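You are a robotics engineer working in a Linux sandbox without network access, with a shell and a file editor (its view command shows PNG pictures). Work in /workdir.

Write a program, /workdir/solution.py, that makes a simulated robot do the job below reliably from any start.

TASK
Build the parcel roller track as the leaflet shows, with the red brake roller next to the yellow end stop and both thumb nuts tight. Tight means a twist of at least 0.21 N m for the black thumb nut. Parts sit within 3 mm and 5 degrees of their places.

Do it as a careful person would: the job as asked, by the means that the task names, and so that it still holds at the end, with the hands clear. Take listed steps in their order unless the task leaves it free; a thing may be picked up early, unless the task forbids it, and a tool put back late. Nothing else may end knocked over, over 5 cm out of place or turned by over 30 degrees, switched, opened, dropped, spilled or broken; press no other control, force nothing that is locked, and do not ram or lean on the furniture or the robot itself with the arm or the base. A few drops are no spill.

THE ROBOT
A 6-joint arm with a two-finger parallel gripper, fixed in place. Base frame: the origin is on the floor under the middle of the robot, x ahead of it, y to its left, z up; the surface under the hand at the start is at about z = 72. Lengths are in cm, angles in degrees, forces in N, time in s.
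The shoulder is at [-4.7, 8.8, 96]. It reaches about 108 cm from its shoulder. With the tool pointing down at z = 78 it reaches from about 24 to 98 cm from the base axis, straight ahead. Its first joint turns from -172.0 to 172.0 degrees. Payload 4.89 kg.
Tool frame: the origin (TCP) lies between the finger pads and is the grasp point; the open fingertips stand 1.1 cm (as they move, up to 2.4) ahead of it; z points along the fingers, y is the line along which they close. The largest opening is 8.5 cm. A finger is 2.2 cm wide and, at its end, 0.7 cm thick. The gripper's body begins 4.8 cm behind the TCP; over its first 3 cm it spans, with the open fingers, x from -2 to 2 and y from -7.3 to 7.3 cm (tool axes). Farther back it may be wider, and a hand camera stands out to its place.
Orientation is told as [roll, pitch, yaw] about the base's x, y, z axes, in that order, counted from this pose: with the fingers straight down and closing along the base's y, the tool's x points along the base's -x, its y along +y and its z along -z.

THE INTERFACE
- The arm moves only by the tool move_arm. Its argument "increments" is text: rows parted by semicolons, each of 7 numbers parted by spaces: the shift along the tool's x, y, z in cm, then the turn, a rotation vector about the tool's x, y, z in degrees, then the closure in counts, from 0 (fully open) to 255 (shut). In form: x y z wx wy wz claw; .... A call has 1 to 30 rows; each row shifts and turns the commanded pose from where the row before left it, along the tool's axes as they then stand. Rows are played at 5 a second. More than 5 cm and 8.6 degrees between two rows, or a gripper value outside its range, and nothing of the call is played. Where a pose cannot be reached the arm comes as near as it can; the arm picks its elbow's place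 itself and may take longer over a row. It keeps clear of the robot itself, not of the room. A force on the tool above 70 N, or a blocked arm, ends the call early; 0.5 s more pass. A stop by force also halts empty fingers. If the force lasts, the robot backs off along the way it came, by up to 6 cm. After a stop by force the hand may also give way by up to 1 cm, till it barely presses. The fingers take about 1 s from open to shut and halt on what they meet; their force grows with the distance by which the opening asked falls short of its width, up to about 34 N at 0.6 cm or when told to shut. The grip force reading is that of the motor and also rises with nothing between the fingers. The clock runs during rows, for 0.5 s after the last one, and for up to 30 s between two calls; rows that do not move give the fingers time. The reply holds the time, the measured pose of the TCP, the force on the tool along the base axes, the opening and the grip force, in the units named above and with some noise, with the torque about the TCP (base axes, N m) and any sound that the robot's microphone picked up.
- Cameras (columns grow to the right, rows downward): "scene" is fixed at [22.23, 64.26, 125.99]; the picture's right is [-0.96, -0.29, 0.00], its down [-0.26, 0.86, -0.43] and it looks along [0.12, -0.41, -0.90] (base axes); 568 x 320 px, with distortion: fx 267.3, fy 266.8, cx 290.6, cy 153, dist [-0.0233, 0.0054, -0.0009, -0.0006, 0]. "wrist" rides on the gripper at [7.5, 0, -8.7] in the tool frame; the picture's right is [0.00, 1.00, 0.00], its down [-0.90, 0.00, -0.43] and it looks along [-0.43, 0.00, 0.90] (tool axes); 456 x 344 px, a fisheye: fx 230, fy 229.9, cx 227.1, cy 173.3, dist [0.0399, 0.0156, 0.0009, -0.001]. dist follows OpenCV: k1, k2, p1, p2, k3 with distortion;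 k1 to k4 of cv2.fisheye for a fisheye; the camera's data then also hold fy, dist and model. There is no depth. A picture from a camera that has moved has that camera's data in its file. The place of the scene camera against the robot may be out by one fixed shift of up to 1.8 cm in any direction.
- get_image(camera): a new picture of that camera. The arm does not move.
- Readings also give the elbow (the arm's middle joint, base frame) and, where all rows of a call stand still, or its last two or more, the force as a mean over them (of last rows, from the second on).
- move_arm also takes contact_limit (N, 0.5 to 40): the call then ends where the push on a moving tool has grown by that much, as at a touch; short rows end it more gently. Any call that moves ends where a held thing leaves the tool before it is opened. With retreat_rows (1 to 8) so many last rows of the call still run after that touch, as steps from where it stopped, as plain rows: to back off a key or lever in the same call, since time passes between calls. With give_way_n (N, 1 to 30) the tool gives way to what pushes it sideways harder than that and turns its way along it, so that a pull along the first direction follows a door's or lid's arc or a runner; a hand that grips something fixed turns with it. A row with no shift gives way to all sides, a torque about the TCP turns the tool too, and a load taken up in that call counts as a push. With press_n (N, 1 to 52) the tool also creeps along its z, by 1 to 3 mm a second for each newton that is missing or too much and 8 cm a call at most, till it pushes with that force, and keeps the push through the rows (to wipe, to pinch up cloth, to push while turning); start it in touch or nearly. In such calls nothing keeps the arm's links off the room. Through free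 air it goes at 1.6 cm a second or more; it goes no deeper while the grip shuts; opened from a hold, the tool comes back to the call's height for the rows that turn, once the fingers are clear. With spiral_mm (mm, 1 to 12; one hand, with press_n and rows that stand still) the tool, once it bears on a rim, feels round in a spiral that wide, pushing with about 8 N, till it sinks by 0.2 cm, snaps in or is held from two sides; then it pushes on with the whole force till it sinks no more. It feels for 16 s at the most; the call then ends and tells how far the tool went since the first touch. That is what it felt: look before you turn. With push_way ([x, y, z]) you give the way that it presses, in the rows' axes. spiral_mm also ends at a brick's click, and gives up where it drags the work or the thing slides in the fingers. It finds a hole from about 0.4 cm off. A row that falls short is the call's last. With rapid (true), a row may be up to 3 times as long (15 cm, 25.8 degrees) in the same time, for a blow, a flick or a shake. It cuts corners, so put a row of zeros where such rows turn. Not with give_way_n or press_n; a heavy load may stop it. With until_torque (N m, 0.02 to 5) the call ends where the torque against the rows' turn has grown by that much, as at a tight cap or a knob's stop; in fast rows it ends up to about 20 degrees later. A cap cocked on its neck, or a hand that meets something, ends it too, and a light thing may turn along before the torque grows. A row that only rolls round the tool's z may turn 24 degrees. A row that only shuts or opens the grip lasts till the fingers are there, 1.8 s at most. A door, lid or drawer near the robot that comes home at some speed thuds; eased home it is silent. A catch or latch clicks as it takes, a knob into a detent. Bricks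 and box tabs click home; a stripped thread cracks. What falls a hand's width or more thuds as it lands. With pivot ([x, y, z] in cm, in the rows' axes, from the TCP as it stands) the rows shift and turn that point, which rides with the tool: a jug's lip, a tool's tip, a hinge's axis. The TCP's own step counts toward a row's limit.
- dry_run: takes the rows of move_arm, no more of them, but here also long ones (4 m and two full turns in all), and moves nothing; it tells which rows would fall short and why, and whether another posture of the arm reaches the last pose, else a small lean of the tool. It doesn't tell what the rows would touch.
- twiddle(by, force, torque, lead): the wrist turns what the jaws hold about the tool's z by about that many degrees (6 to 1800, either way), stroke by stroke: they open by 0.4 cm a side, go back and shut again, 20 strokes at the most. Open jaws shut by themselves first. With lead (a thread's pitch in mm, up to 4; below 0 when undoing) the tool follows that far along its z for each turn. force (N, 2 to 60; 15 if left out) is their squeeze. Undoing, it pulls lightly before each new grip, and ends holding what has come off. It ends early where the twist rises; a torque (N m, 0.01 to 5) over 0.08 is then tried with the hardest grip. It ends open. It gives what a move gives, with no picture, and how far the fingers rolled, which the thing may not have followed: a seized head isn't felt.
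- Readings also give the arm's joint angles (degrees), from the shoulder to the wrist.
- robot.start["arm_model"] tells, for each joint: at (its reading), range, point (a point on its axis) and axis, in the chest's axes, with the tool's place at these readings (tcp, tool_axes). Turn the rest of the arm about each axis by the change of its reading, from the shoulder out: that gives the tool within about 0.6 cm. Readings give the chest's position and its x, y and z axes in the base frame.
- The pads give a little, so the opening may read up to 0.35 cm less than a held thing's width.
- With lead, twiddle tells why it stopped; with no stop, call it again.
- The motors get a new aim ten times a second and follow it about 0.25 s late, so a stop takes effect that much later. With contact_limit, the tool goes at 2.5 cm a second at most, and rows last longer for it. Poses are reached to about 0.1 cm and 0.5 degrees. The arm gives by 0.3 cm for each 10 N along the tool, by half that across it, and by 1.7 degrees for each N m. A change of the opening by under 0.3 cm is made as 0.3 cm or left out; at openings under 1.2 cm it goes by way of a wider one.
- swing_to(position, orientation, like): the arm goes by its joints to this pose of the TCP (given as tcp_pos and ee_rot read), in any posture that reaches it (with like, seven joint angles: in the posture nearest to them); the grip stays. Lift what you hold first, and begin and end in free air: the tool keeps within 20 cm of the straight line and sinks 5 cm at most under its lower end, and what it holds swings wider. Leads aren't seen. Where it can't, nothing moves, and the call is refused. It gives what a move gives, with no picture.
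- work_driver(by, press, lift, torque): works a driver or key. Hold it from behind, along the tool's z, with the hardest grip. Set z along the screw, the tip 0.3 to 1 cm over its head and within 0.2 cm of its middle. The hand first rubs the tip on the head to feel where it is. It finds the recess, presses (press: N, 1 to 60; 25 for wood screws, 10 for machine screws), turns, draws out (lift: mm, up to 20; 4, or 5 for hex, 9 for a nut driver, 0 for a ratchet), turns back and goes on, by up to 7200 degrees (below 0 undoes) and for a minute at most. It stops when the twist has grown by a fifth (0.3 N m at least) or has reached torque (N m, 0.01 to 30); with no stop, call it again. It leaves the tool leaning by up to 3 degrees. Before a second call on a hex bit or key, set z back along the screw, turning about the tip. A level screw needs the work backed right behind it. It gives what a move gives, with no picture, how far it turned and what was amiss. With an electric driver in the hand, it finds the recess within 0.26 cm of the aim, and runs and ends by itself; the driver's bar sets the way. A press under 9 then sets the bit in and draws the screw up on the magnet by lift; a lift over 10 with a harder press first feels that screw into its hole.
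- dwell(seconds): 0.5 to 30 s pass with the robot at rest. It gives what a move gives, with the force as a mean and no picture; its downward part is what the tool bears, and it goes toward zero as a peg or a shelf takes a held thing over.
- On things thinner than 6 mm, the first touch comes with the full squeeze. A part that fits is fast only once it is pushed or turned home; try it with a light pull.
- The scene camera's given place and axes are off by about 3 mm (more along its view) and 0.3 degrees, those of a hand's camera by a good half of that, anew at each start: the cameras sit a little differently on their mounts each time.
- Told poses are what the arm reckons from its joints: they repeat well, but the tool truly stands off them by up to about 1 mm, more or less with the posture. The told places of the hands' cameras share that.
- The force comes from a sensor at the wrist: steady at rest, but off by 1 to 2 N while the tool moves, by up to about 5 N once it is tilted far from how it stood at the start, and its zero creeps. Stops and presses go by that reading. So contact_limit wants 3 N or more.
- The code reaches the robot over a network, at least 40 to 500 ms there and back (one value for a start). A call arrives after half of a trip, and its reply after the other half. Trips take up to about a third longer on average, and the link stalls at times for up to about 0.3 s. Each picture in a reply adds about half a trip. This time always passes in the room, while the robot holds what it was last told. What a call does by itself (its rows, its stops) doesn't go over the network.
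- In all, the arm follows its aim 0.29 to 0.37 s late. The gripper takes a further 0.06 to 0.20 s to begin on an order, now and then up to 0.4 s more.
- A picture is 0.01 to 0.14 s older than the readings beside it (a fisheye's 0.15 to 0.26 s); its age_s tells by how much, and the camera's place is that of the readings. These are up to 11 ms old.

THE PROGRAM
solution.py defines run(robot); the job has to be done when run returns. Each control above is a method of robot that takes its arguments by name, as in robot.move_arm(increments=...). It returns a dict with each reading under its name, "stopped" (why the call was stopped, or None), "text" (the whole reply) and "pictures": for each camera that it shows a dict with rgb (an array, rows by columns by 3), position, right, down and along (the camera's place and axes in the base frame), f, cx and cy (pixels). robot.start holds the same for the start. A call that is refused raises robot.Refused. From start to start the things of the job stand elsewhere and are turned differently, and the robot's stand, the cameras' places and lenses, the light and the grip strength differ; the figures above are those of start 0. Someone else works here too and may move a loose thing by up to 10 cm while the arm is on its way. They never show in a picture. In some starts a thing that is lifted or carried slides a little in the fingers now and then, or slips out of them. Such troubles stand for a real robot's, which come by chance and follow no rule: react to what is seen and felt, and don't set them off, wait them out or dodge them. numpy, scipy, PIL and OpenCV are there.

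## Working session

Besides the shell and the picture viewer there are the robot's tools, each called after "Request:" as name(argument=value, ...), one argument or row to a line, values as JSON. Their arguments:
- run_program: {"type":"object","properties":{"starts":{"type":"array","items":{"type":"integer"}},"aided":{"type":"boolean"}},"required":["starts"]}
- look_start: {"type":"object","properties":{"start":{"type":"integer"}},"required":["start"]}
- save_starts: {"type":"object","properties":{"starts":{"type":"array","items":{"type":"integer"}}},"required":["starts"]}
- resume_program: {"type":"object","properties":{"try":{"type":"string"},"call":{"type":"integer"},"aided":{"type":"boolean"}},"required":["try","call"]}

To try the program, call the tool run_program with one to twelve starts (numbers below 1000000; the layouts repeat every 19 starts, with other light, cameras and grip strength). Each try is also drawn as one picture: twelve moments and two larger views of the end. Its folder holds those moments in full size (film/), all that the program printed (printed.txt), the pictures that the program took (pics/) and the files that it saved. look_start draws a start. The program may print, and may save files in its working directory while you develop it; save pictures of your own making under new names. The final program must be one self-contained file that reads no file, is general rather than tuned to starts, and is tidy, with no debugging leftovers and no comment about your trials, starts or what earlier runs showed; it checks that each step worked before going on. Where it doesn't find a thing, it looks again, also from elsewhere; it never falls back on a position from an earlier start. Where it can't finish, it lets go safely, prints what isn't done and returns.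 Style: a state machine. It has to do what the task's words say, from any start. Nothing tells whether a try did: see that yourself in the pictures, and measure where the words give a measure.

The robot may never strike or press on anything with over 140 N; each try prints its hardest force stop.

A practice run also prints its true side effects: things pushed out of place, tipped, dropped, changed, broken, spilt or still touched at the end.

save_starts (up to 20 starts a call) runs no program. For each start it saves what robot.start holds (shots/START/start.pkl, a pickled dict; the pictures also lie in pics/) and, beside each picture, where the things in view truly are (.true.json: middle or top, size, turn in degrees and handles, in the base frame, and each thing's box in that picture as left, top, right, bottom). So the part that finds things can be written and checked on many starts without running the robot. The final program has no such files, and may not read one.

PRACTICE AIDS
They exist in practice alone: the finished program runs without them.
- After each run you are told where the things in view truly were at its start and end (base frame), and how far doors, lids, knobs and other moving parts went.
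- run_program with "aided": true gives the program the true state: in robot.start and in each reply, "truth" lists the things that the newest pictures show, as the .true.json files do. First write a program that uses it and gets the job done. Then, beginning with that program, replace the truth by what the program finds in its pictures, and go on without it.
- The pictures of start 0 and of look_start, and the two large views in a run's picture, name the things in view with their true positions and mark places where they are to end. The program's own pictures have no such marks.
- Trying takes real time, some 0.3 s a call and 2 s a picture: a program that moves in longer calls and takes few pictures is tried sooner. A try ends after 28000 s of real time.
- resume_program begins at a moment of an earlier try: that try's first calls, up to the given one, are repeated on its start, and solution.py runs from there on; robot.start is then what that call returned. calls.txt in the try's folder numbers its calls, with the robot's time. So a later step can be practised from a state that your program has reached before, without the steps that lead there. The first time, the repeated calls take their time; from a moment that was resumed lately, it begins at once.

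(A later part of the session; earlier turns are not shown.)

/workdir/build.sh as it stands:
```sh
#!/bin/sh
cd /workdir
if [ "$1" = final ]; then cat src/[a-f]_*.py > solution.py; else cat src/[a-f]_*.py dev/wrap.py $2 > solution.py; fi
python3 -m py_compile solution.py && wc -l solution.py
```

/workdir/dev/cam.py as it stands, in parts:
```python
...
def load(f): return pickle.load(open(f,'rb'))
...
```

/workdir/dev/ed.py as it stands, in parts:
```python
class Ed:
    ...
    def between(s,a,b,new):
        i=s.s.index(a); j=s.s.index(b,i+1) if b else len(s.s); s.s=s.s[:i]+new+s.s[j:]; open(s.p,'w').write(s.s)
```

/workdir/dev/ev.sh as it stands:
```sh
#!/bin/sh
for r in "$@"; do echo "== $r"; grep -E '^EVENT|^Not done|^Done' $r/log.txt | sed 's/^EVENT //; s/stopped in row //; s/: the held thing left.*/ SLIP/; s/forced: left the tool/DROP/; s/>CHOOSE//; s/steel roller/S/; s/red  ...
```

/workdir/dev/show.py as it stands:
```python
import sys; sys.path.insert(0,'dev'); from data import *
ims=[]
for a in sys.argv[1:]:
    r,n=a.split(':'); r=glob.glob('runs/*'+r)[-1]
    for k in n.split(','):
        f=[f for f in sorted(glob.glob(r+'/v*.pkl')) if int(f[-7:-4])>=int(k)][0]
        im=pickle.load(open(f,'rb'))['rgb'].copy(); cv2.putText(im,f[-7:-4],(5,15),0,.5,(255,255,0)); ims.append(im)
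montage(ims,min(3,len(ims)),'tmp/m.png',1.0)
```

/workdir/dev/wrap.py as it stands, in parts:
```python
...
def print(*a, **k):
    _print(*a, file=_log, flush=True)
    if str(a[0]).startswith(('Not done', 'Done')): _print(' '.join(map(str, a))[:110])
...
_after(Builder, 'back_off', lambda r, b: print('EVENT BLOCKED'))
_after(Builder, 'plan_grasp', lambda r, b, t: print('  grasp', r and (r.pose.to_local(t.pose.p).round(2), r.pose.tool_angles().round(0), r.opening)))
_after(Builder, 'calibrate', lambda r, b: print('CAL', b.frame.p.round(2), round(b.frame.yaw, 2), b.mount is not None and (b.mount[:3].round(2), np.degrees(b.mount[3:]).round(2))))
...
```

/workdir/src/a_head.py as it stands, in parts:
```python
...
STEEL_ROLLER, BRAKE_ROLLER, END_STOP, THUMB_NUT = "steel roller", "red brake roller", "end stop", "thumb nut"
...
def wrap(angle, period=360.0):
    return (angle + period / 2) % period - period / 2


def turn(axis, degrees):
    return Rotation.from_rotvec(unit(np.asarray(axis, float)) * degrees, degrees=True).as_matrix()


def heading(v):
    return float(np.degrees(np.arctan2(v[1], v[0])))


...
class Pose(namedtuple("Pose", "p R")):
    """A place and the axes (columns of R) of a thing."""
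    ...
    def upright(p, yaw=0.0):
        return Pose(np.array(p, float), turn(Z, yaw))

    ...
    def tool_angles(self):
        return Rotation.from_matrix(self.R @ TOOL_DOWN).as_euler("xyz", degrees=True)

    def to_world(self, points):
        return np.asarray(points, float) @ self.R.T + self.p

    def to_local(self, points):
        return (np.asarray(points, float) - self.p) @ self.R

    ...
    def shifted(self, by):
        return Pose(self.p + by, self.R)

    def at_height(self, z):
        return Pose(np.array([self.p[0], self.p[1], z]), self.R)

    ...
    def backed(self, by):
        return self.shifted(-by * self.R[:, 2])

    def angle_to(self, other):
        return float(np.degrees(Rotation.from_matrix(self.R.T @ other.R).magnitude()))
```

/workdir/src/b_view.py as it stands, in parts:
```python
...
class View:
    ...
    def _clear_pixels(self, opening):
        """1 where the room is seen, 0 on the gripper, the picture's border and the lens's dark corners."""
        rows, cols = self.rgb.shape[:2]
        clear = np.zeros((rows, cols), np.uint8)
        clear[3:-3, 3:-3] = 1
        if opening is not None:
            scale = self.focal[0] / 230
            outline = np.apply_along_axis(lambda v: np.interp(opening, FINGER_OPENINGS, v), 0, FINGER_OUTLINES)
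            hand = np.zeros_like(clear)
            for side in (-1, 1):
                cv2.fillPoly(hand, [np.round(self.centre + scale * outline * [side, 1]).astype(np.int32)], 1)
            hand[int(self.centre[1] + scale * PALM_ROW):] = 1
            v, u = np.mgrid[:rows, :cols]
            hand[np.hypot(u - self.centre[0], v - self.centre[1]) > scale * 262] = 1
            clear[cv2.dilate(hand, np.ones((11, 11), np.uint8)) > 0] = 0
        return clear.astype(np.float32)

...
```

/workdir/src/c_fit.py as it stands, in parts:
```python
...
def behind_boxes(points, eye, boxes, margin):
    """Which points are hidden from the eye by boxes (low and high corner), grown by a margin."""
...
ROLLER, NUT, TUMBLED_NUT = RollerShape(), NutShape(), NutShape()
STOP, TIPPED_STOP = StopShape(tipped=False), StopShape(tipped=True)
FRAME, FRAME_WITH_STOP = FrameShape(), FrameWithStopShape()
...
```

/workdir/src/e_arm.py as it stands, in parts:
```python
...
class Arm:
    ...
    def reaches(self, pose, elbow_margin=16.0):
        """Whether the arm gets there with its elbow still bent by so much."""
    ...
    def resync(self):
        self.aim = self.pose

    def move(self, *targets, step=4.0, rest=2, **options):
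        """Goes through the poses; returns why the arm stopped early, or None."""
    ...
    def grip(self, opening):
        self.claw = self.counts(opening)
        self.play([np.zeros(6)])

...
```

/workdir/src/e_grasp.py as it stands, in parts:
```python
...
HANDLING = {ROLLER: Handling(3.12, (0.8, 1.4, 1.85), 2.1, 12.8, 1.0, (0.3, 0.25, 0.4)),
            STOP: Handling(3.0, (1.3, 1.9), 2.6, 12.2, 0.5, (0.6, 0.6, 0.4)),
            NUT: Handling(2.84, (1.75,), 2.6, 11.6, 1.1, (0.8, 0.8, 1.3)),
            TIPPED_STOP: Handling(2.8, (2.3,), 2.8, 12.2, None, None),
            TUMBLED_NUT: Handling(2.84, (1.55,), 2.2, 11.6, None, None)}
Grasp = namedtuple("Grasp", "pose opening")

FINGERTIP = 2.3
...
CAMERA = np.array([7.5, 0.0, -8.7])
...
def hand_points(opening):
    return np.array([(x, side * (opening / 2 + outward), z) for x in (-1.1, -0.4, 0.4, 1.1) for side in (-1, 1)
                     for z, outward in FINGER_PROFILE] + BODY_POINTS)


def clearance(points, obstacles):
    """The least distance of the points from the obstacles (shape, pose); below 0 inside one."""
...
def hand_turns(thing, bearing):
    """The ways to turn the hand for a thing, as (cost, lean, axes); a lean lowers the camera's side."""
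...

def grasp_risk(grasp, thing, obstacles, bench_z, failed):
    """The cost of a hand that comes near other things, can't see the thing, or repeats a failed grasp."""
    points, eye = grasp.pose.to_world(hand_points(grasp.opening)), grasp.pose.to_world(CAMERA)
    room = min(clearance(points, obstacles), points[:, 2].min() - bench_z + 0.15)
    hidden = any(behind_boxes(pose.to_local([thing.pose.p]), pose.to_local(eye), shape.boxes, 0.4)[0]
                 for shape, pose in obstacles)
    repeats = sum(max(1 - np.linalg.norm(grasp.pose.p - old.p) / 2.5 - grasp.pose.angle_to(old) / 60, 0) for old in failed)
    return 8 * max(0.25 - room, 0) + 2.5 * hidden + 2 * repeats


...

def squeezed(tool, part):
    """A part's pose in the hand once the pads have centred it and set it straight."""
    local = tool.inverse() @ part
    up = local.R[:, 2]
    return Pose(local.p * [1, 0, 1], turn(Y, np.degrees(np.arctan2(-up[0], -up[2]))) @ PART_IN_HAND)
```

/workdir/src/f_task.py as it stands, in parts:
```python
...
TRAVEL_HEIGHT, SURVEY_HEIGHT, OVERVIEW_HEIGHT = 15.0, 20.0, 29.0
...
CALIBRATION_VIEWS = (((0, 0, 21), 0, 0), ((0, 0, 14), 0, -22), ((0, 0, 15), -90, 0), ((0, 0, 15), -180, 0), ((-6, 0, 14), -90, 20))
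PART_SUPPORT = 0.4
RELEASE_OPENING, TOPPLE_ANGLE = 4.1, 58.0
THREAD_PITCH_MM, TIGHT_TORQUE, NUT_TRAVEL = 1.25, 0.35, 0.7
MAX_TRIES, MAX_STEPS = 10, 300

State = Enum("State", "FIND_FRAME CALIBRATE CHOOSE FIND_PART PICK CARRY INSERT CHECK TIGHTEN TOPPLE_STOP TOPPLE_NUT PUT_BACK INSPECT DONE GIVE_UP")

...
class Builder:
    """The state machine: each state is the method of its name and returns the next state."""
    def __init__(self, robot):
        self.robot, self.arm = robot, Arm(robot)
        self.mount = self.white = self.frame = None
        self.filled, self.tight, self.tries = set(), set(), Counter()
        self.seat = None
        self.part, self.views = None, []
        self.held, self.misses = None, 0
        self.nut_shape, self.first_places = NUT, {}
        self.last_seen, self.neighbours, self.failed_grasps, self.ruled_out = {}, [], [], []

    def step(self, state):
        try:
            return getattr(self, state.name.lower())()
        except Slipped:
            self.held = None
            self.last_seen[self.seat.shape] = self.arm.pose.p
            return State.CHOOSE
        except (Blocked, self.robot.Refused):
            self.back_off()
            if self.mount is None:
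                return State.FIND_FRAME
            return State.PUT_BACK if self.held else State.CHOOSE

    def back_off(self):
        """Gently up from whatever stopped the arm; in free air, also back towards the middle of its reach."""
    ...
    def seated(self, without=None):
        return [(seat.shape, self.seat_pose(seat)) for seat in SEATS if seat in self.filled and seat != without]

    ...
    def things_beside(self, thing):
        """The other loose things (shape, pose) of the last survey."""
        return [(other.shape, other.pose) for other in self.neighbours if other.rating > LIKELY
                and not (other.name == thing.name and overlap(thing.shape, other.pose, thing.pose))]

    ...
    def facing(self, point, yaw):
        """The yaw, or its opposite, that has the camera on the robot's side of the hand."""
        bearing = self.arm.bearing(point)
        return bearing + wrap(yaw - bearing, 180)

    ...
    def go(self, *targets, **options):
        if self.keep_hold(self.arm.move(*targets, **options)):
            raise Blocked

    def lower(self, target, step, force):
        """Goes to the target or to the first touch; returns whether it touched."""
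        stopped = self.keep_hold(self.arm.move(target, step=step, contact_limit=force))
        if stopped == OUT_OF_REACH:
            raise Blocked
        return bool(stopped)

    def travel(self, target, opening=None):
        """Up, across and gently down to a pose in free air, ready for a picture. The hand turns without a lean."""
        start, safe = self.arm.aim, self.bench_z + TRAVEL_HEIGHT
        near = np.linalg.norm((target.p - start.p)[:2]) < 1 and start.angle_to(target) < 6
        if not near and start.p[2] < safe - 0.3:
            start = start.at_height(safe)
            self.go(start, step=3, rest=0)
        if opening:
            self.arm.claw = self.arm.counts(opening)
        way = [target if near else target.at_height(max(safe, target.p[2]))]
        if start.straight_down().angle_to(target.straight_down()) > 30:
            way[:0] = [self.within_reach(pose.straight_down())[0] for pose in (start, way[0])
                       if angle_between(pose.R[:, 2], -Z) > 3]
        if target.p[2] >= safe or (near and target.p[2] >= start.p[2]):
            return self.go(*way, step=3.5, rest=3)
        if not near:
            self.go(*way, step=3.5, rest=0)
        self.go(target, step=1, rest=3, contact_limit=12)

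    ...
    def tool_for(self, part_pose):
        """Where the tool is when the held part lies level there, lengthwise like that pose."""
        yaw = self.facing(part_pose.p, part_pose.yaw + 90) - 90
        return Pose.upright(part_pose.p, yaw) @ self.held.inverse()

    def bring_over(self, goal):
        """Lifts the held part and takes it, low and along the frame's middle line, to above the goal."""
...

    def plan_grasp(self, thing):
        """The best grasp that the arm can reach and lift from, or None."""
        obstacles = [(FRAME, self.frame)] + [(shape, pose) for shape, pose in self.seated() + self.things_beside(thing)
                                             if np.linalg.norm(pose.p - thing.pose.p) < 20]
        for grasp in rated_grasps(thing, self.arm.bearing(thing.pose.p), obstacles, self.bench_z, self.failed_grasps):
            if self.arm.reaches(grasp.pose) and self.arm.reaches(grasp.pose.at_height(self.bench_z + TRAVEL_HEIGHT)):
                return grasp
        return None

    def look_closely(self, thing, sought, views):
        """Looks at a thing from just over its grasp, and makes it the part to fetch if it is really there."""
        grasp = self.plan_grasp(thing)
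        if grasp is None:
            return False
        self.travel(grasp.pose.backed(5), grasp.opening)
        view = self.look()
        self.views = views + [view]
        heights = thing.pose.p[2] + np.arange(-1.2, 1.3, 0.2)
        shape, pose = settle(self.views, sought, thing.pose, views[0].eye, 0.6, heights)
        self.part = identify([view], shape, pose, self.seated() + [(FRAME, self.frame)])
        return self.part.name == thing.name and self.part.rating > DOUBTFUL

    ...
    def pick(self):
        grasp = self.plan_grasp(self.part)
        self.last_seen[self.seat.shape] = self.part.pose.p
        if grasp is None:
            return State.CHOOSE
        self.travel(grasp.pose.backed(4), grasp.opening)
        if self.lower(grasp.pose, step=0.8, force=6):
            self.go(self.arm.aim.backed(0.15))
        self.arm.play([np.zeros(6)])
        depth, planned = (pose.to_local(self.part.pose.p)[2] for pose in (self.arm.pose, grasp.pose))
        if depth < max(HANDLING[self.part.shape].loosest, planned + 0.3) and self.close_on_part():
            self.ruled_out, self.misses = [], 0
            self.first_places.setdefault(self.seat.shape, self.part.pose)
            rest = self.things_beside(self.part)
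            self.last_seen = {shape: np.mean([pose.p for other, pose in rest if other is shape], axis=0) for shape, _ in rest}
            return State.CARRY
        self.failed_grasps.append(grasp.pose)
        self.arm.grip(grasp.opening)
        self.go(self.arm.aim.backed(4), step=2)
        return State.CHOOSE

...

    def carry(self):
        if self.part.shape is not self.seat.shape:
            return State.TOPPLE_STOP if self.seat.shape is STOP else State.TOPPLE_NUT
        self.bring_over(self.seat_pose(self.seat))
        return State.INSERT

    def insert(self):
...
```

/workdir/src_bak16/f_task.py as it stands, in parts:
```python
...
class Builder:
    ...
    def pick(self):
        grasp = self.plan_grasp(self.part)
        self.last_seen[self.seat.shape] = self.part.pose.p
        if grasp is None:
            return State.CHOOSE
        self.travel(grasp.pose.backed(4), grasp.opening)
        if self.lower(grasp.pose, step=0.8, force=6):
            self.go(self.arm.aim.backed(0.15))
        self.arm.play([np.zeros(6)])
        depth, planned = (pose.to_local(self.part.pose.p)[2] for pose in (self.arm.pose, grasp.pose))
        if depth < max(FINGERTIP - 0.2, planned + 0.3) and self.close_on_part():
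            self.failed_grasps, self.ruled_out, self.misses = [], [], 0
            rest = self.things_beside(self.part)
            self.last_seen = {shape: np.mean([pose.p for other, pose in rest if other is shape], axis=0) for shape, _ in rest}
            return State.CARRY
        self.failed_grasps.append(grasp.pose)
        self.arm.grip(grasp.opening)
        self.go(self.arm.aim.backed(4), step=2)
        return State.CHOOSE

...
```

View /workdir/tmp/m.png

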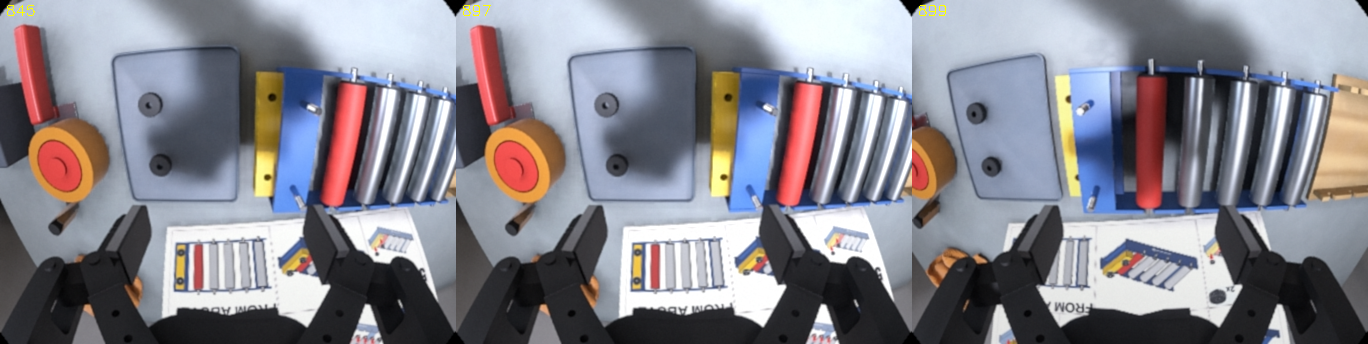

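```bash
cd /workdir && cat > tmp/e1.py <<'EOF'
import sys; sys.path.insert(0,'dev'); from ed import Ed
g=Ed('src/e_grasp.py')
g.rep('Grasp = namedtuple("Grasp", "pose opening")\n','Grasp = namedtuple("Grasp", "pose opening cost")\nAWKWARD = 3.5\n')
g.between('def grasp_risk(','def squeezed(','''def grasp_risk(tool, opening, thing, obstacles, bench_z, failed):
    """The cost of a hand that comes near other things, can't see the thing, or repeats a failed grasp."""
    points, eye = tool.to_world(hand_points(opening)), tool.to_world(CAMERA)
    room = min(clearance(points, obstacles), points[:, 2].min() - bench_z + 0.15)
    hidden = any(behind_boxes(pose.to_local([thing.pose.p]), pose.to_local(eye), shape.boxes, 0.4)[0]
                 for shape, pose in obstacles)
    repeats = sum(max(1 - np.linalg.norm(tool.p - old.p) / 2.5 - tool.angle_to(old) / 60, 0) for old in failed)
    return 8 * max(0.25 - room, 0) + 2.5 * hidden + 2 * repeats


def rated_grasps(thing, bearing, obstacles, bench_z, failed):
    """Grasps of a thing, the plainest and least risky first."""
    holds = HANDLING[thing.shape].holds
    shifts = (0,) if thing.name == THUMB_NUT else (0, -1.3, 1.3, -2.6, 2.6, -4, 4)
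    queue = []
    for (cost, lean, R), shift, hold, opening in product(hand_turns(thing, bearing), shifts, holds, (4.6, 3.9)):
        tool = Pose(thing.pose.p + shift * thing.pose.R[:, 1], R).backed(hold + 0.02 * abs(lean))
        cost += abs(shift) / 4 + hold - holds[0] + 0.5 * (4.6 - opening)
        heapq.heappush(queue, (cost, len(queue), tool, opening, False))
    while queue:
        cost, number, tool, opening, with_risk = heapq.heappop(queue)
        if with_risk:
            yield Grasp(tool, opening, cost)
        else:
            cost += grasp_risk(tool, opening, thing, obstacles, bench_z, failed)
            heapq.heappush(queue, (cost, number, tool, opening, True))


''')
f=Ed('src/f_task.py')
f.rep('PICK CARRY','PICK NUDGE CARRY')
f.rep('self.held, self.misses = None, 0\n','self.held, self.misses, self.nudges = None, 0, 0\n')
f.rep('        if opening:\n','        if opening is not None:\n')
f.between('    def plan_grasp(','    def look_closely(','''    def obstacles(self, thing):
        return [(FRAME, self.frame)] + [(shape, pose) for shape, pose in self.seated() + self.things_beside(thing)
                                        if np.linalg.norm(pose.p - thing.pose.p) < 20]

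    def plan_grasp(self, thing):
        """The best grasp that the arm can reach and lift from, or None."""
        bearing = self.arm.bearing(thing.pose.p)
        for grasp in rated_grasps(thing, bearing, self.obstacles(thing), self.bench_z, self.failed_grasps):
            if self.arm.reaches(grasp.pose) and self.arm.reaches(grasp.pose.at_height(self.bench_z + TRAVEL_HEIGHT)):
                return grasp
        return None

''')
f.rep('self.travel(grasp.pose.backed(5), grasp.opening)','self.travel(grasp.pose.backed(5 if grasp.cost < AWKWARD else 9), grasp.opening)')
f.rep('''            return State.CHOOSE
        self.travel(grasp.pose.backed(4), grasp.opening)
''','''            return State.CHOOSE
        on_bench = self.part.pose.p[2] < self.bench_z + self.part.shape.lowest + 0.9
        if grasp.cost > AWKWARD and on_bench and self.nudges < 2:
            return State.NUDGE
        self.nudges = 0
        self.failed_grasps.append(grasp.pose)
        self.travel(grasp.pose.backed(4), grasp.opening)
''')
f.rep('''            self.ruled_out, self.misses = [], 0
''','''            self.failed_grasps, self.ruled_out, self.misses = [], [], 0
''')
f.rep('''        self.failed_grasps.append(grasp.pose)
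        self.arm.grip(grasp.opening)
''','''        self.arm.grip(grasp.opening)
''')
f.rep('''    def carry(self):
''','''    def nudge(self):
        """Draws a part that leaves the fingers no room away from what hems it in, with shut fingers on its top."""
        self.nudges += 1
        pose, obstacles = self.part.pose, self.obstacles(self.part)
        top = pose.to_world(self.part.shape.top)
        way = max((turn(Z, pose.yaw + by) @ X for by in (0, 90, 180, 270)),
                  key=lambda way: clearance(top + 2 * way, obstacles))
        for ahead, by in product((-0.6, -0.2, 0.2, 0.6), (90, 0)):
            touch = Pose.tool(pose.p + ahead * way, self.facing(pose.p, heading(way) + by))
            touch = touch.at_height(top[:, 2].max() + FINGERTIP)
            if clearance(touch.to_world(hand_points(0)), obstacles) > 0.15 and self.arm.reaches(touch.backed(12)):
                self.travel(touch.backed(2), 0)
                if self.lower(touch.backed(-0.8), step=0.3, force=5):
                    self.arm.move(self.arm.aim.shifted(2.6 * way), step=0.3, press_n=6)
                    self.arm.resync()
                self.go(self.arm.aim.backed(4), step=1)
                break
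        return State.CHOOSE

    def carry(self):
''')
w=Ed('dev/wrap.py')
w.rep("r.pose.tool_angles().round(0), r.opening)","r.pose.tool_angles().round(0), r.opening, round(r.cost, 1))")
EOF
python3 tmp/e1.py && cat > dev/wedge.py <<'EOF'

# ---- deliberate drops beside the frame (development only)
MAX_TRIES = 14
SEATS = [s for s in SEATS if s.name != STEEL_ROLLER or s.place[0] < -13]
_PLACES = {BRAKE_ROLLER: [(-17.3, 0, 3.0)], END_STOP: [(17.7, 0, 2.2)], THUMB_NUT: [(17.8, 0, 1.5)]}
_carry = Builder.carry
def _wedging(b):
    todo = _PLACES.get(b.seat.name)
    if not todo or b.part.shape is not b.seat.shape: return _carry(b)
    x, y, z = todo.pop()
    s = np.sign(x)
    goal = b.frame @ Pose.upright([x + s * 1.2, y, z - 0.6])
    b.bring_over(goal)
    b.lower(b.tool_for(goal), step=0.5, force=5)
    b.go(b.arm.aim.shifted(0.1 * Z))
    b.held = None; b.arm.grip(3.6); b.go(b.arm.aim.shifted(6 * Z), step=1)
    top = {ROLLER: 3.2, STOP: 2.8, NUT: 1.6}[b.seat.shape]
    t = Pose.tool(b.frame.to_world([x + s * (1.2 + 1.6 + 1.1), y, 1.15 + 2.4]), b.facing(goal.p, b.frame.yaw + 90))
    b.travel(t.backed(4), 0); b.lower(t, step=0.5, force=5); b.go(b.arm.aim.shifted(0.1 * Z))
    b.lower(b.arm.aim.shifted(-s * 2.5 * b.frame.R[:, 0]), step=0.3, force=4)
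    b.go(b.arm.aim.shifted(0.3 * s * b.frame.R[:, 0] + 0.3 * Z), b.arm.aim.shifted(6 * Z + 0.3 * s * b.frame.R[:, 0]), step=1)
    b.last_seen[b.seat.shape] = goal.p
    return State.CHOOSE
Builder.carry = _wedging
def _no_tighten(b):
    b.tight.add(b.seat); return State.CHOOSE
Builder.tighten = _no_tighten
EOF
./build.sh dev dev/wedge.py
```

```text
1719 solution.py
```

Request:
run_program(
  starts=[111,109,105],
  aided=true,
)

```text
start 111: the program ran to its end; ended at 559 s after 249 calls; force stops 0; side effects: none; picture: runs/023_start111/film.png
truly, at the start (base frame, cm): roller track frame middle [43.6, 67.8, 76.8], turned -1.0 degrees; steel track roller middle [-1.3, 67.5, 74.8], turned 1.0 degrees; steel track roller middle [9.9, 67.7, 74.8], turned 1.0 degrees; steel track roller middle [15.5, 67.7, 74.8], turned 1.0 degrees; steel track roller middle [21.1, 67.8, 74.8], turned 1.0 degrees; red brake roller middle [4.3, 67.6, 74.8], turned 1.0 degrees; yellow end stop middle [66.5, 66.5, 73.8], turned 3.0 degrees; black thumb nut middle [73.7, 63.0, 73.2], turned -87.0 degrees; black thumb nut middle [73.2, 70.9, 73.2], turned -87.0 degrees; roller cradle middle [9.9, 67.7, 73.8], turned 1.0 degrees
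truly, at the end (base frame, cm): roller track frame middle [43.6, 67.8, 76.8], turned -1.0 degrees; steel track roller middle [-1.3, 67.5, 74.8], turned 1.0 degrees; steel track roller middle [9.9, 67.7, 74.8], turned 1.0 degrees; steel track roller middle [15.5, 67.7, 74.8], turned 1.0 degrees; steel track roller middle [30.4, 68.0, 75.8], turned -1.0 degrees; red brake roller middle [25.5, 68.3, 73.6], turned -1.0 degrees; yellow end stop middle [66.5, 66.5, 73.8], turned 3.0 degrees; black thumb nut middle [73.7, 63.0, 73.2], turned -87.0 degrees; black thumb nut middle [73.2, 70.9, 73.2], turned -87.0 degrees; roller cradle middle [9.9, 67.7, 73.8], turned 1.0 degrees; roller track leaflet middle [53.7, 90.3, 85.3], turned 3.0 degrees
Not done: 1 x red brake roller to fit, 1 x end stop to fit, 2 x thumb nut to fit

start 109: the program ran to its end; ended at 810 s after 441 calls; force stops 0; side effects: none; picture: runs/023_start109/film.png
truly, at the start (base frame, cm): roller track frame middle [38.7, 61.8, 76.8], turned 4.0 degrees; steel track roller middle [-6.6, 57.1, 74.8], turned 1.0 degrees; steel track roller middle [4.6, 57.2, 74.8], turned 1.0 degrees; steel track roller middle [10.2, 57.2, 74.8], turned 1.0 degrees; steel track roller middle [15.8, 57.3, 74.8], turned 1.0 degrees; red brake roller middle [-1.0, 57.1, 74.8], turned 1.0 degrees; yellow end stop middle [63.6, 62.5, 73.8], turned -1.0 degrees; black thumb nut middle [70.6, 58.5, 73.2], turned -91.0 degrees; black thumb nut middle [70.6, 66.5, 73.2], turned -91.0 degrees; roller cradle middle [4.6, 57.2, 73.8], turned 1.0 degrees
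truly, at the end (base frame, cm): roller track frame middle [38.6, 61.8, 76.8], turned 4.0 degrees; steel track roller middle [-6.6, 57.1, 74.8], turned 1.0 degrees; steel track roller middle [4.6, 57.2, 74.8], turned 1.0 degrees; steel track roller middle [10.2, 57.2, 74.8], turned 1.0 degrees; steel track roller middle [25.5, 60.8, 75.8], turned 4.0 degrees; red brake roller middle [46.2, 62.3, 75.8], turned 4.0 degrees; yellow end stop middle [52.4, 62.8, 78.4], turned 4.0 degrees; black thumb nut middle [52.9, 57.8, 81.3], turned 51.0 degrees; black thumb nut middle [52.1, 67.8, 81.3], turned -41.0 degrees; roller cradle middle [4.6, 57.2, 73.8], turned 1.0 degrees; roller track leaflet middle [46.8, 92.7, 85.3], turned 14.0 degrees; end stop tray middle [69.6, 62.2, 72.4], turned 1.0 degrees
Done: the track is built and both thumb nuts are tight.

start 105: the program ran to its end; ended at 459 s after 245 calls; force stops 0; side effects: none; picture: runs/023_start105/film.png
truly, at the start (base frame, cm): roller track frame middle [38.6, 53.4, 76.8], turned 5.0 degrees; steel track roller middle [-5.9, 52.7, 74.8], turned 0.0 degrees; steel track roller middle [5.3, 52.6, 74.8], turned 0.0 degrees; steel track roller middle [10.9, 52.5, 74.8], turned 0.0 degrees; steel track roller middle [16.5, 52.5, 74.8], turned 0.0 degrees; red brake roller middle [-0.3, 52.6, 74.8], turned 0.0 degrees; yellow end stop middle [62.8, 55.3, 73.8], turned 4.0 degrees; black thumb nut middle [70.0, 51.7, 73.2], turned -86.0 degrees; black thumb nut middle [69.5, 59.7, 73.2], turned -86.0 degrees; roller cradle middle [5.3, 52.6, 73.8], turned 0.0 degrees
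truly, at the end (base frame, cm): roller track frame middle [38.6, 53.4, 76.8], turned 5.0 degrees; steel track roller middle [-6.0, 52.7, 74.8], turned 0.0 degrees; steel track roller middle [5.2, 52.6, 74.8], turned 0.0 degrees; steel track roller middle [10.8, 52.5, 74.8], turned 0.0 degrees; steel track roller middle [25.4, 52.4, 75.8], turned 5.0 degrees; red brake roller middle [20.7, 52.0, 73.6], turned 0.0 degrees; yellow end stop middle [62.8, 55.3, 73.8], turned 4.0 degrees; black thumb nut middle [70.0, 51.7, 73.2], turned -86.0 degrees; black thumb nut middle [69.5, 59.7, 73.2], turned -86.0 degrees; roller cradle middle [5.2, 52.6, 73.8], turned 0.0 degrees; roller track leaflet middle [41.3, 87.9, 85.3], turned 13.0 degrees
Not done: 1 x red brake roller to fit, 1 x end stop to fit, 2 x thumb nut to fit
```

```bash
cd /workdir && sh dev/ev.sh runs/023*; for s in 111 105 109; do echo $s; grep -E '  close|  grasp|STATE NUDGE| grip' runs/023_start$s/log.txt | awk '/STATE NUDGE/{print "NUDGE"; next} /grasp/{g=$0; next} /close/{print; next} {print g; print}' | sed -n 5,34p | cut -c1-100 | uniq; done
```

```text
== runs/023_start105
CARRY R |PICK>NUDGE R |NUDGE R |PICK>NUDGE R |NUDGE R |PICK R |PICK>NUDGE R |NUDGE R |PICK>NUDGE R |NUDGE R |PICK R |PICK>NUDGE R |NUDGE R |PICK R |PICK>NUDGE R |NUDGE R |PICK>NUDGE R |NUDGE R |BLOCKED|PICK R |PICK>NUDGE R |NUDGE R |PICK>NUDGE R |NUDGE R |CHOOSE>GIVE_UP R |Not done: 1 x R to fit, 1 x stop to fit, 2 x nut to fit|
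== runs/023_start109
CARRY R |PICK>NUDGE R |NUDGE R |5 PICK R |PICK>NUDGE R |NUDGE R |PICK>NUDGE R |NUDGE R |PICK R |PICK>NUDGE R |NUDGE R |PICK>NUDGE R |NUDGE R |CARRY stop |PICK stop |PICK>NUDGE stop |NUDGE stop |2 PICK stop |PICK>NUDGE stop |NUDGE stop |CARRY nut |unconf|Done|
== runs/023_start111
CARRY R |2 PICK R |PICK>NUDGE R |NUDGE R |PICK>NUDGE R |NUDGE R |4 PICK R |PICK>NUDGE R |NUDGE R |PICK>NUDGE R |NUDGE R |PICK R |PICK>NUDGE R |NUDGE R |PICK>NUDGE R |NUDGE R |CHOOSE>GIVE_UP R |Not done: 1 x R to fit, 1 x stop to fit, 2 x nut to fit|
111
  grasp (array([0. , 0. , 0.8]), array([-0., -0., 91.]), 4.6, 0.0)
  grip 0.84 3.14
  close red b 0.77 [-17.53   0.03   1.64] y1 t0 err[0.  0.  0.1] tilt36
  close red b 0.80 [-17.53   0.02   1.62] y2 t0 err[0. 0. 0.] tilt36
  close red b 0.62 [-1.753e+01  1.000e-02  1.590e+00] y2 t0 err[ 0. -0.  0.] tilt36
NUDGE
  close red b 0.59 [-16.5    0.03   1.67] y-0 t0 err[0.1 0.  0.1] tilt79
NUDGE
  close red b 0.77 [-18.06   0.09   1.54] y-0 t0 err[-0. -0. -0.] tilt23
  close red b 0.81 [-18.07   0.08   1.59] y-0 t0 err[-0. -0.  0.] tilt23
  close red b 0.72 [-18.08   0.07   1.57] y-0 t0 err[ 0.1 -0.  -0. ] tilt23
  close red b 0.81 [-18.08   0.07   1.61] y0 t0 err[ 0.1 -0.   0. ] tilt22
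  close red b 0.68 [-18.07   0.05   1.62] y-0 t0 err[ 0.1 -0.1  0. ] tilt22
NUDGE
  close red b 0.48 [-16.67   0.16   1.36] y-1 t2 err[-0.   0.  -0.2] tilt73
NUDGE
  close red b 0.70 [-18.07   0.13   1.59] y-0 t0 err[0.1 0.  0. ] tilt19
  close red b 0.69 [-18.08   0.17   1.54] y-0 t0 err[ 0.1  0.1 -0. ] tilt18
NUDGE
  close red b 0.54 [-16.55   0.2    1.64] y-0 t0 err[ 0.1 -0.   0.1] tilt72
NUDGE
105
  grasp (array([-0. ,  0. ,  0.8]), array([-0., -0., 89.]), 4.6, 0.0)
  grip 0.86 3.13
  close red b 0.59 [-16.56   0.11   1.6 ] y-0 t0 err[ 0.1 -0.  -0.1] tilt72
NUDGE
  close red b 0.74 [-17.37   0.09   1.61] y-1 t0 err[ 0.  -0.1 -0.1] tilt36
NUDGE
  close red b 0.85 [-17.87   0.13   1.59] y-5 t0 err[ 0.  -0.  -0.1] tilt0
  close red b 0.84 [-17.86   0.14   1.57] y-5 t0 err[ 0.1 -0.  -0.1] tilt0
NUDGE
  close red b 0.72 [-16.95   0.04   1.64] y-3 t0 err[ 0.1 -0.  -0.1] tilt34
NUDGE
  close red b 0.72 [-16.93   0.03   1.69] y-4 t0 err[-0. -0. -0.] tilt33
  close red b 0.80 [-16.92   0.05   1.69] y-4 t0 err[-0. -0. -0.] tilt33
NUDGE
  close red b 0.83 [-17.93   0.11   1.6 ] y-5 t0 err[-0.  -0.  -0.1] tilt11
  close red b 0.76 [-17.93   0.13   1.56] y-5 t0 err[-0.  -0.  -0.1] tilt12
NUDGE
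  close red b 0.52 [-16.58   0.02   1.66] y-1 t0 err[ 0.  -0.1 -0. ] tilt47
NUDGE
  close red b 0.58 [-16.48   0.05   1.64] y-0 t0 err[ 0.  -0.1 -0.1] tilt55
  close red b 0.65 [-16.45   0.05   1.67] y-0 t0 err[ 0.1 -0.1 -0. ] tilt55
NUDGE
  close red b 0.75 [-17.35   0.04   1.57] y-1 t0 err[ 0.1 -0.1 -0.1] tilt18
NUDGE
109
  grasp (array([-0. , -0. ,  0.8]), array([ 0.,  0., 91.]), 4.6, 0.0)
  grip 0.83 3.14
  close red b 0.71 [-1.726e+01  1.000e-02  1.610e+00] y-1 t0 err[ 0.1 -0.   0. ] tilt39
NUDGE
  close red b 0.82 [-18.53   0.04   1.55] y-3 t0 err[ 0. -0. -0.] tilt15
  close red b 0.82 [-18.53   0.03   1.56] y-3 t0 err[ 0.1 -0.  -0. ] tilt15
  close red b 0.75 [-18.55   0.04   1.55] y-3 t0 err[ 0.1 -0.  -0. ] tilt16
  close red b 0.79 [-18.53   0.03   1.59] y-3 t0 err[ 0.1 -0.   0. ] tilt16
  close red b 0.71 [-18.55   0.02   1.57] y-3 t0 err[ 0.1 -0.  -0. ] tilt16
  close red b 0.73 [-18.53   0.02   1.57] y-3 t0 err[ 0.1 -0.  -0. ] tilt16
NUDGE
  close red b 0.53 [-16.63  -0.12   1.61] y-2 t0 err[ 0.1 -0.   0. ] tilt55
NUDGE
  close red b 0.83 [-18.17  -0.06   1.58] y-1 t0 err[ 0.1 -0.1 -0. ] tilt0
  close red b 0.78 [-18.2   -0.05   1.55] y-1 t0 err[ 0.  -0.1 -0. ] tilt0
NUDGE
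  close red b 0.68 [-16.79  -0.14   1.63] y-3 t0 err[ 0.1 -0.1  0. ] tilt43
NUDGE
  close red b 0.74 [-17.42  -0.1    1.58] y-2 t0 err[ 0.  -0.1 -0. ] tilt21
  grasp (array([-4.  ,  0.  ,  1.85]), array([-20.,   0.,  92.]), 3.9, np.float64(4.1))
  grip 0.84 3.17
  close end s 0.93 [24.93 -1.17  1.81] y-5 t1 err[ 0. -0.  0.] tilt0
  grasp (array([-0. , -0. ,  1.3]), array([-0.,  1., 89.]), 4.6, 0.0)
  grip 0.88 3.0
  close end s 0.91 [16.96 -0.11  1.38] y-4 t0 err[ 0.  -0.1 -0. ] tilt0
  close end s 0.91 [16.99 -0.11  1.37] y-4 t0 err[ 0.  -0.1 -0. ] tilt0
NUDGE
  close end s 0.94 [19.01 -0.21  1.39] y-5 t1 err[ 0.1 -0.   0. ] tilt0
  close end s 0.91 [19.02 -0.2   1.35] y-5 t1 err[ 0.1 -0.  -0. ] tilt0
  close end s 0.94 [19.   -0.21  1.38] y-5 t0 err[ 0.1 -0.  -0. ] tilt0
```

```bash
cd /workdir && grep -A7 'STATE PICK red' runs/023_start111/log.txt | grep -vE 'STATE|EVENT' | cut -c1-150 | grep -E 'grasp|contact_limit.: 6|grip' | sed -n 4,30p; grep -n 'pic FIND_PART red' runs/023_start111/log.txt | sed -n 16,21p; python3 - <<'EOF'
import json,glob
t=json.load(open(glob.glob('/workdir/shots/200/pics/*scene.true.json')[0]))
for x in (t if isinstance(t,list) else t.get('things',t)):
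    if 'cradle' in x['name'] or 'tray' in x['name']: print({k:v for k,v in x.items() if k!='box'})
EOF
```

```text
  grasp (array([-0.  , -0.  ,  1.85]), array([-20.,   0.,  91.]), 3.9, np.float64(2.5))
   [74] move t=161.8 [25.37, 68.14, 75.88] [-19.8, 0.4, 90.6] F[0.3, 0.5, 1.0] T[-0.1, 0.05, -0.06] w3.87 {'contact_limit': 6} ["stopped in row 6: the
  grasp (array([ 2.6 , -0.  ,  1.85]), array([-20.,   0.,  91.]), 3.9, 2.7)
   [88] move t=191.1 [25.26, 70.74, 75.88] [-19.8, 0.4, 90.8] F[-0.1, 0.6, 0.8] T[-0.02, 0.04, -0.06] w3.97 {'contact_limit': 6} ["stopped in row 6: t
  grasp (array([-2.6 ,  0.  ,  1.85]), array([-20.,  -0.,  91.]), 3.9, np.float64(3.8))
  grasp (array([0. , 0. , 0.8]), array([10.,  0., 89.]), 4.6, np.float64(7.5))
  grasp (array([-2.6 ,  0.  ,  1.85]), array([-20.,  -0.,  89.]), 4.6, np.float64(2.7))
   [130] move t=286.8 [24.68, 65.63, 75.88] [-19.9, -0.1, 88.7] F[0.2, 0.7, 1.1] T[-0.08, 0.0, -0.08] w4.61 {'contact_limit': 6} ["stopped in row 6: t
  grasp (array([ 0.  , -0.  ,  1.85]), array([-20.,  -0.,  89.]), 4.6, np.float64(3.2))
   [144] move t=316.4 [24.77, 68.19, 75.88] [-19.9, -0.1, 89.1] F[0.5, 0.1, 0.8] T[-0.05, 0.07, -0.08] w4.64 {'contact_limit': 6} ["stopped in row 6: 
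  grasp (array([-3.88,  0.  ,  3.1 ]), array([-21., -13.,  94.]), 4.6, 3.4)
   [158] move t=346.6 [24.69, 63.55, 76.09] [-20.5, -13.0, 93.9] F[1.2, -0.4, 0.3] T[0.0, 0.12, 0.01] w4.64 {'contact_limit': 6} ["stopped in row 6: t
  grasp (array([ 4.  , -0.  ,  1.85]), array([-20.,   0.,  89.]), 4.6, np.float64(3.4))
   [172] move t=377.3 [24.75, 72.18, 75.9] [-19.8, -0.2, 89.2] F[0.4, 0.5, 0.7] T[-0.05, 0.07, -0.05] w4.64 {'contact_limit': 6} ["stopped in row 6: t
  grasp (array([-1.26,  0.  ,  2.44]), array([-21., -13.,  94.]), 4.6, np.float64(3.7))
  grasp (array([0. , 0. , 0.8]), array([10., -2., 88.]), 3.9, np.float64(6.5))
  grasp (array([-1.26,  0.  ,  2.44]), array([-21., -13.,  94.]), 4.6, np.float64(3.8))
   [216] move t=480.2 [24.73, 66.37, 76.07] [-20.5, -13.0, 94.1] F[0.8, 0.1, 0.5] T[0.03, 0.06, 0.01] w4.61 {'contact_limit': 6} ["stopped in row 6: t
  grasp (array([ 2.44, -0.  ,  1.36]), array([-21., -19.,  96.]), 4.6, np.float64(4.0))
  grasp (array([-0. ,  0. ,  1.4]), array([20., -0., 89.]), 4.6, np.float64(7.1))
224:   [123] pic FIND_PART red brake roller
226:   [125] pic FIND_PART red brake roller
235:   [128] pic FIND_PART red brake roller
250:   [137] pic FIND_PART red brake roller
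252:   [139] pic FIND_PART red brake roller
262:   [142] pic FIND_PART red brake roller
{'name': 'end stop tray', 'centre': [66.3, 55.5, 72.4], 'size': [16.0, 21.0, 0.9], 'yaw': 4.0, 'tilt': 0, 'foot_top_z': [72.0, 72.9]}
```

```bash
cd /workdir && python3 - <<'EOF'
import json,glob
import numpy as np
out=[]
for s in range(200,219):
    things={}
    for f in glob.glob(f'/workdir/shots/{s}/pics/*.true.json'):
        t=json.load(open(f))
        for x in (t if isinstance(t,list) else t.get('things',t)): things.setdefault(x['name'],x)
    F=things['roller track frame']; c=things.get('roller cradle'); tr=things.get('end stop tray')
    a=np.radians(F['yaw']); R=np.array([[np.cos(a),np.sin(a)],[-np.sin(a),np.cos(a)]])
    line=f'{s}'
    for o,sg in ((c,1),(tr,-1)):
        if o:
            p=R@(np.array(o['centre'][:2])-F['centre'][:2]); line+=f"  {o['name'][-6:]} edge {p[0]+sg*o['size'][0]/2:.1f} y {p[1]:.0f} yaw {o['yaw']-F['yaw']:.0f}"
    print(line, c and s==200 and c)
EOF
python3 dev/show.py 023_start111:123,125,128
```

```text
200  p tray edge 19.8 y -0 yaw -1 None
201  p tray edge 18.2 y 4 yaw -2 None
202 None
203  cradle edge -18.8 y -9 yaw 9 False
204  cradle edge -20.3 y -2 yaw -3 False
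205  cradle edge -21.6 y -6 yaw 6 False
206 None
207  cradle edge -21.0 y 10 yaw -6 False
208  cradle edge -18.9 y -3 yaw 10 False
209 None
210 None
211  cradle edge -20.3 y -2 yaw 9 False
212 None
213 None
214  cradle edge -21.5 y -4 yaw -2 False
215  p tray edge 18.2 y -2 yaw 2 None
216  cradle edge -19.4 y -5 yaw 1 False
217 None
218 None
```

View /workdir/tmp/m.png

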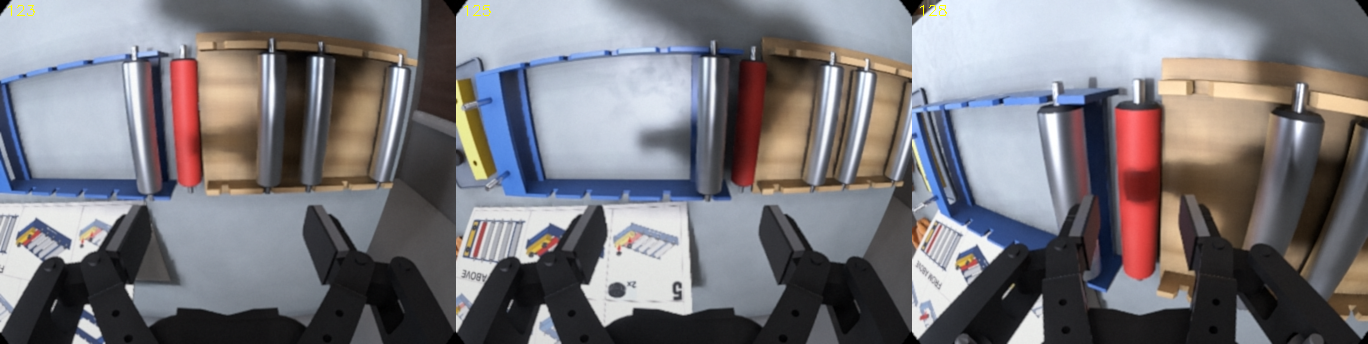

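```bash
cd /workdir && cat > tmp/e1.py <<'EOF'
import sys; sys.path.insert(0,'dev'); from ed import Ed
f=Ed('src/f_task.py')
f.rep("if grasp.cost > AWKWARD and on_bench and self.nudges < 2:","if grasp.cost + len(self.failed_grasps) > AWKWARD and on_bench and self.nudges < 2:")
f.between('    def nudge(self):','    def carry(self):','''    def nudge(self):
        """Moves a part that leaves the fingers no room away from what hems it in, with the shut fingertips."""
        self.nudges, self.failed_grasps = self.nudges + 1, []
        pose, obstacles = self.part.pose, self.obstacles(self.part)
        top = pose.to_world(self.part.shape.top)
        way = max((turn(Z, pose.yaw + by) @ X for by in (0, 90, 180, 270)),
                  key=lambda way: clearance(top + 2 * way, obstacles))
        for (ahead, below), by in product(NUDGE_TOUCHES, (90, 0)):
            touch = Pose.tool(pose.p + ahead * way, self.facing(pose.p, heading(way) + by))
            touch = touch.at_height(top[:, 2].max() - below + FINGERTIP)
            if clearance(touch.to_world(hand_points(0)), obstacles) > 0.15 and self.arm.reaches(touch.backed(12)):
                self.travel(touch.backed(3), 0)
                self.lower(touch.backed(-0.3), step=0.3, force=5)
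                self.lower(self.arm.aim.backed(-0.2), step=0.2, force=15)
                self.lower(self.arm.aim.shifted(2.4 * way), step=0.3, force=20)
                self.go(self.arm.aim.backed(4), step=1)
                break
        return State.CHOOSE

''')
f.rep("PART_SUPPORT = 0.4\n","""# Where the fingertips may nudge a part, the best first: how far ahead of its middle and how far below its top.
NUDGE_TOUCHES = ((-2.3, 0.8), (-2.0, 0.5), (-1.6, 0.2), (-0.6, 0.0), (0.0, 0.0), (0.6, 0.0))
PART_SUPPORT = 0.4
""")
f.rep("MAX_TRIES, MAX_STEPS = 10, 300","MAX_TRIES, MAX_STEPS = 12, 300")
w=Ed('dev/wedge.py'); w.rep("MAX_TRIES = 14\n","")
EOF
python3 tmp/e1.py && ./build.sh dev dev/wedge.py; cat > dev/wl.sh <<'EOF'
for r in "$@"; do echo $r; grep -E '  close|  grasp|STATE NUDGE| grip|BLOCKED' $r/log.txt | awk '/STATE NUDGE/{print "NUDGE"; next} /BLOCKED/{print "BLOCKED"; next} /grasp/{g=$0; next} /close/{sub(/err.*/,""); print; next} {print g; print}' | sed 's/array//g; s/np.float64//; s/  */ /g' | sed -n '7,60p' | cut -c1-70 | uniq | tr '\n' '|'; echo; done
EOF
```

```text
1720 solution.py
```

Request:
run_program(
  starts=[111,109,105],
  aided=true,
)

```text
start 111: the program ran to its end; ended at 526 s after 227 calls; force stops 0; side effects: none; picture: runs/024_start111/film.png
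truly, at the start (base frame, cm): roller track frame middle [43.6, 67.8, 76.8], turned -1.0 degrees; steel track roller middle [-1.3, 67.5, 74.8], turned 1.0 degrees; steel track roller middle [9.9, 67.7, 74.8], turned 1.0 degrees; steel track roller middle [15.5, 67.7, 74.8], turned 1.0 degrees; steel track roller middle [21.1, 67.8, 74.8], turned 1.0 degrees; red brake roller middle [4.3, 67.6, 74.8], turned 1.0 degrees; yellow end stop middle [66.5, 66.5, 73.8], turned 3.0 degrees; black thumb nut middle [73.7, 63.0, 73.2], turned -87.0 degrees; black thumb nut middle [73.2, 70.9, 73.2], turned -87.0 degrees; roller cradle middle [9.9, 67.7, 73.8], turned 1.0 degrees
truly, at the end (base frame, cm): roller track frame middle [43.6, 67.8, 76.8], turned -1.0 degrees; steel track roller middle [-3.1, 67.6, 74.8], turned 1.0 degrees; steel track roller middle [8.1, 67.7, 74.8], turned 1.0 degrees; steel track roller middle [13.7, 67.8, 74.8], turned 1.0 degrees; steel track roller middle [30.5, 68.0, 75.8], turned -1.0 degrees; red brake roller middle [23.6, 68.2, 73.6], turned 1.0 degrees; yellow end stop middle [66.5, 66.5, 73.8], turned 3.0 degrees; black thumb nut middle [73.7, 63.0, 73.2], turned -87.0 degrees; black thumb nut middle [73.2, 70.9, 73.2], turned -87.0 degrees; roller cradle middle [8.1, 67.7, 73.8], turned 1.0 degrees; roller track leaflet middle [53.7, 90.3, 85.3], turned 3.0 degrees
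Not done: 1 x red brake roller to fit, 1 x end stop to fit, 2 x thumb nut to fit

start 109: the program ran to its end; ended at 432 s after 224 calls; force stops 0; side effects: none; picture: runs/024_start109/film.png
truly, at the start (base frame, cm): roller track frame middle [38.7, 61.8, 76.8], turned 4.0 degrees; steel track roller middle [-6.6, 57.1, 74.8], turned 1.0 degrees; steel track roller middle [4.6, 57.2, 74.8], turned 1.0 degrees; steel track roller middle [10.2, 57.2, 74.8], turned 1.0 degrees; steel track roller middle [15.8, 57.3, 74.8], turned 1.0 degrees; red brake roller middle [-1.0, 57.1, 74.8], turned 1.0 degrees; yellow end stop middle [63.6, 62.5, 73.8], turned -1.0 degrees; black thumb nut middle [70.6, 58.5, 73.2], turned -91.0 degrees; black thumb nut middle [70.6, 66.5, 73.2], turned -91.0 degrees; roller cradle middle [4.6, 57.2, 73.8], turned 1.0 degrees
truly, at the end (base frame, cm): roller track frame middle [38.7, 61.8, 76.8], turned 4.0 degrees; steel track roller middle [-8.3, 56.8, 74.8], turned 1.0 degrees; steel track roller middle [2.9, 57.1, 74.8], turned 1.0 degrees; steel track roller middle [8.5, 57.2, 74.8], turned 1.0 degrees; steel track roller middle [25.5, 60.8, 75.8], turned 4.0 degrees; red brake roller middle [18.5, 60.4, 73.6], turned 1.0 degrees; yellow end stop middle [63.6, 62.5, 73.8], turned -1.0 degrees; black thumb nut middle [70.6, 58.5, 73.2], turned -91.0 degrees; black thumb nut middle [70.6, 66.5, 73.2], turned -91.0 degrees; roller cradle middle [2.9, 57.1, 73.8], turned 1.0 degrees
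Not done: 1 x red brake roller to fit, 1 x end stop to fit, 2 x thumb nut to fit

start 105: the program ran to its end; ended at 436 s after 228 calls; force stops 0; side effects: none; picture: runs/024_start105/film.png
truly, at the start (base frame, cm): roller track frame middle [38.6, 53.4, 76.8], turned 5.0 degrees; steel track roller middle [-5.9, 52.7, 74.8], turned 0.0 degrees; steel track roller middle [5.3, 52.6, 74.8], turned 0.0 degrees; steel track roller middle [10.9, 52.5, 74.8], turned 0.0 degrees; steel track roller middle [16.5, 52.5, 74.8], turned 0.0 degrees; red brake roller middle [-0.3, 52.6, 74.8], turned 0.0 degrees; yellow end stop middle [62.8, 55.3, 73.8], turned 4.0 degrees; black thumb nut middle [70.0, 51.7, 73.2], turned -86.0 degrees; black thumb nut middle [69.5, 59.7, 73.2], turned -86.0 degrees; roller cradle middle [5.3, 52.6, 73.8], turned 0.0 degrees
truly, at the end (base frame, cm): roller track frame middle [38.6, 53.4, 76.8], turned 5.0 degrees; steel track roller middle [-6.0, 52.7, 74.8], turned 0.0 degrees; steel track roller middle [5.2, 52.6, 74.8], turned 0.0 degrees; steel track roller middle [10.8, 52.5, 74.8], turned 0.0 degrees; steel track roller middle [25.4, 52.4, 75.8], turned 5.0 degrees; red brake roller middle [21.6, 51.9, 73.6], turned 1.0 degrees; yellow end stop middle [62.8, 55.3, 73.8], turned 4.0 degrees; black thumb nut middle [70.0, 51.7, 73.2], turned -86.0 degrees; black thumb nut middle [69.5, 59.7, 73.2], turned -86.0 degrees; roller cradle middle [5.2, 52.6, 73.8], turned 0.0 degrees; roller track leaflet middle [41.3, 87.9, 85.3], turned 13.0 degrees
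Not done: 1 x red brake roller to fit, 1 x end stop to fit, 2 x thumb nut to fit
```

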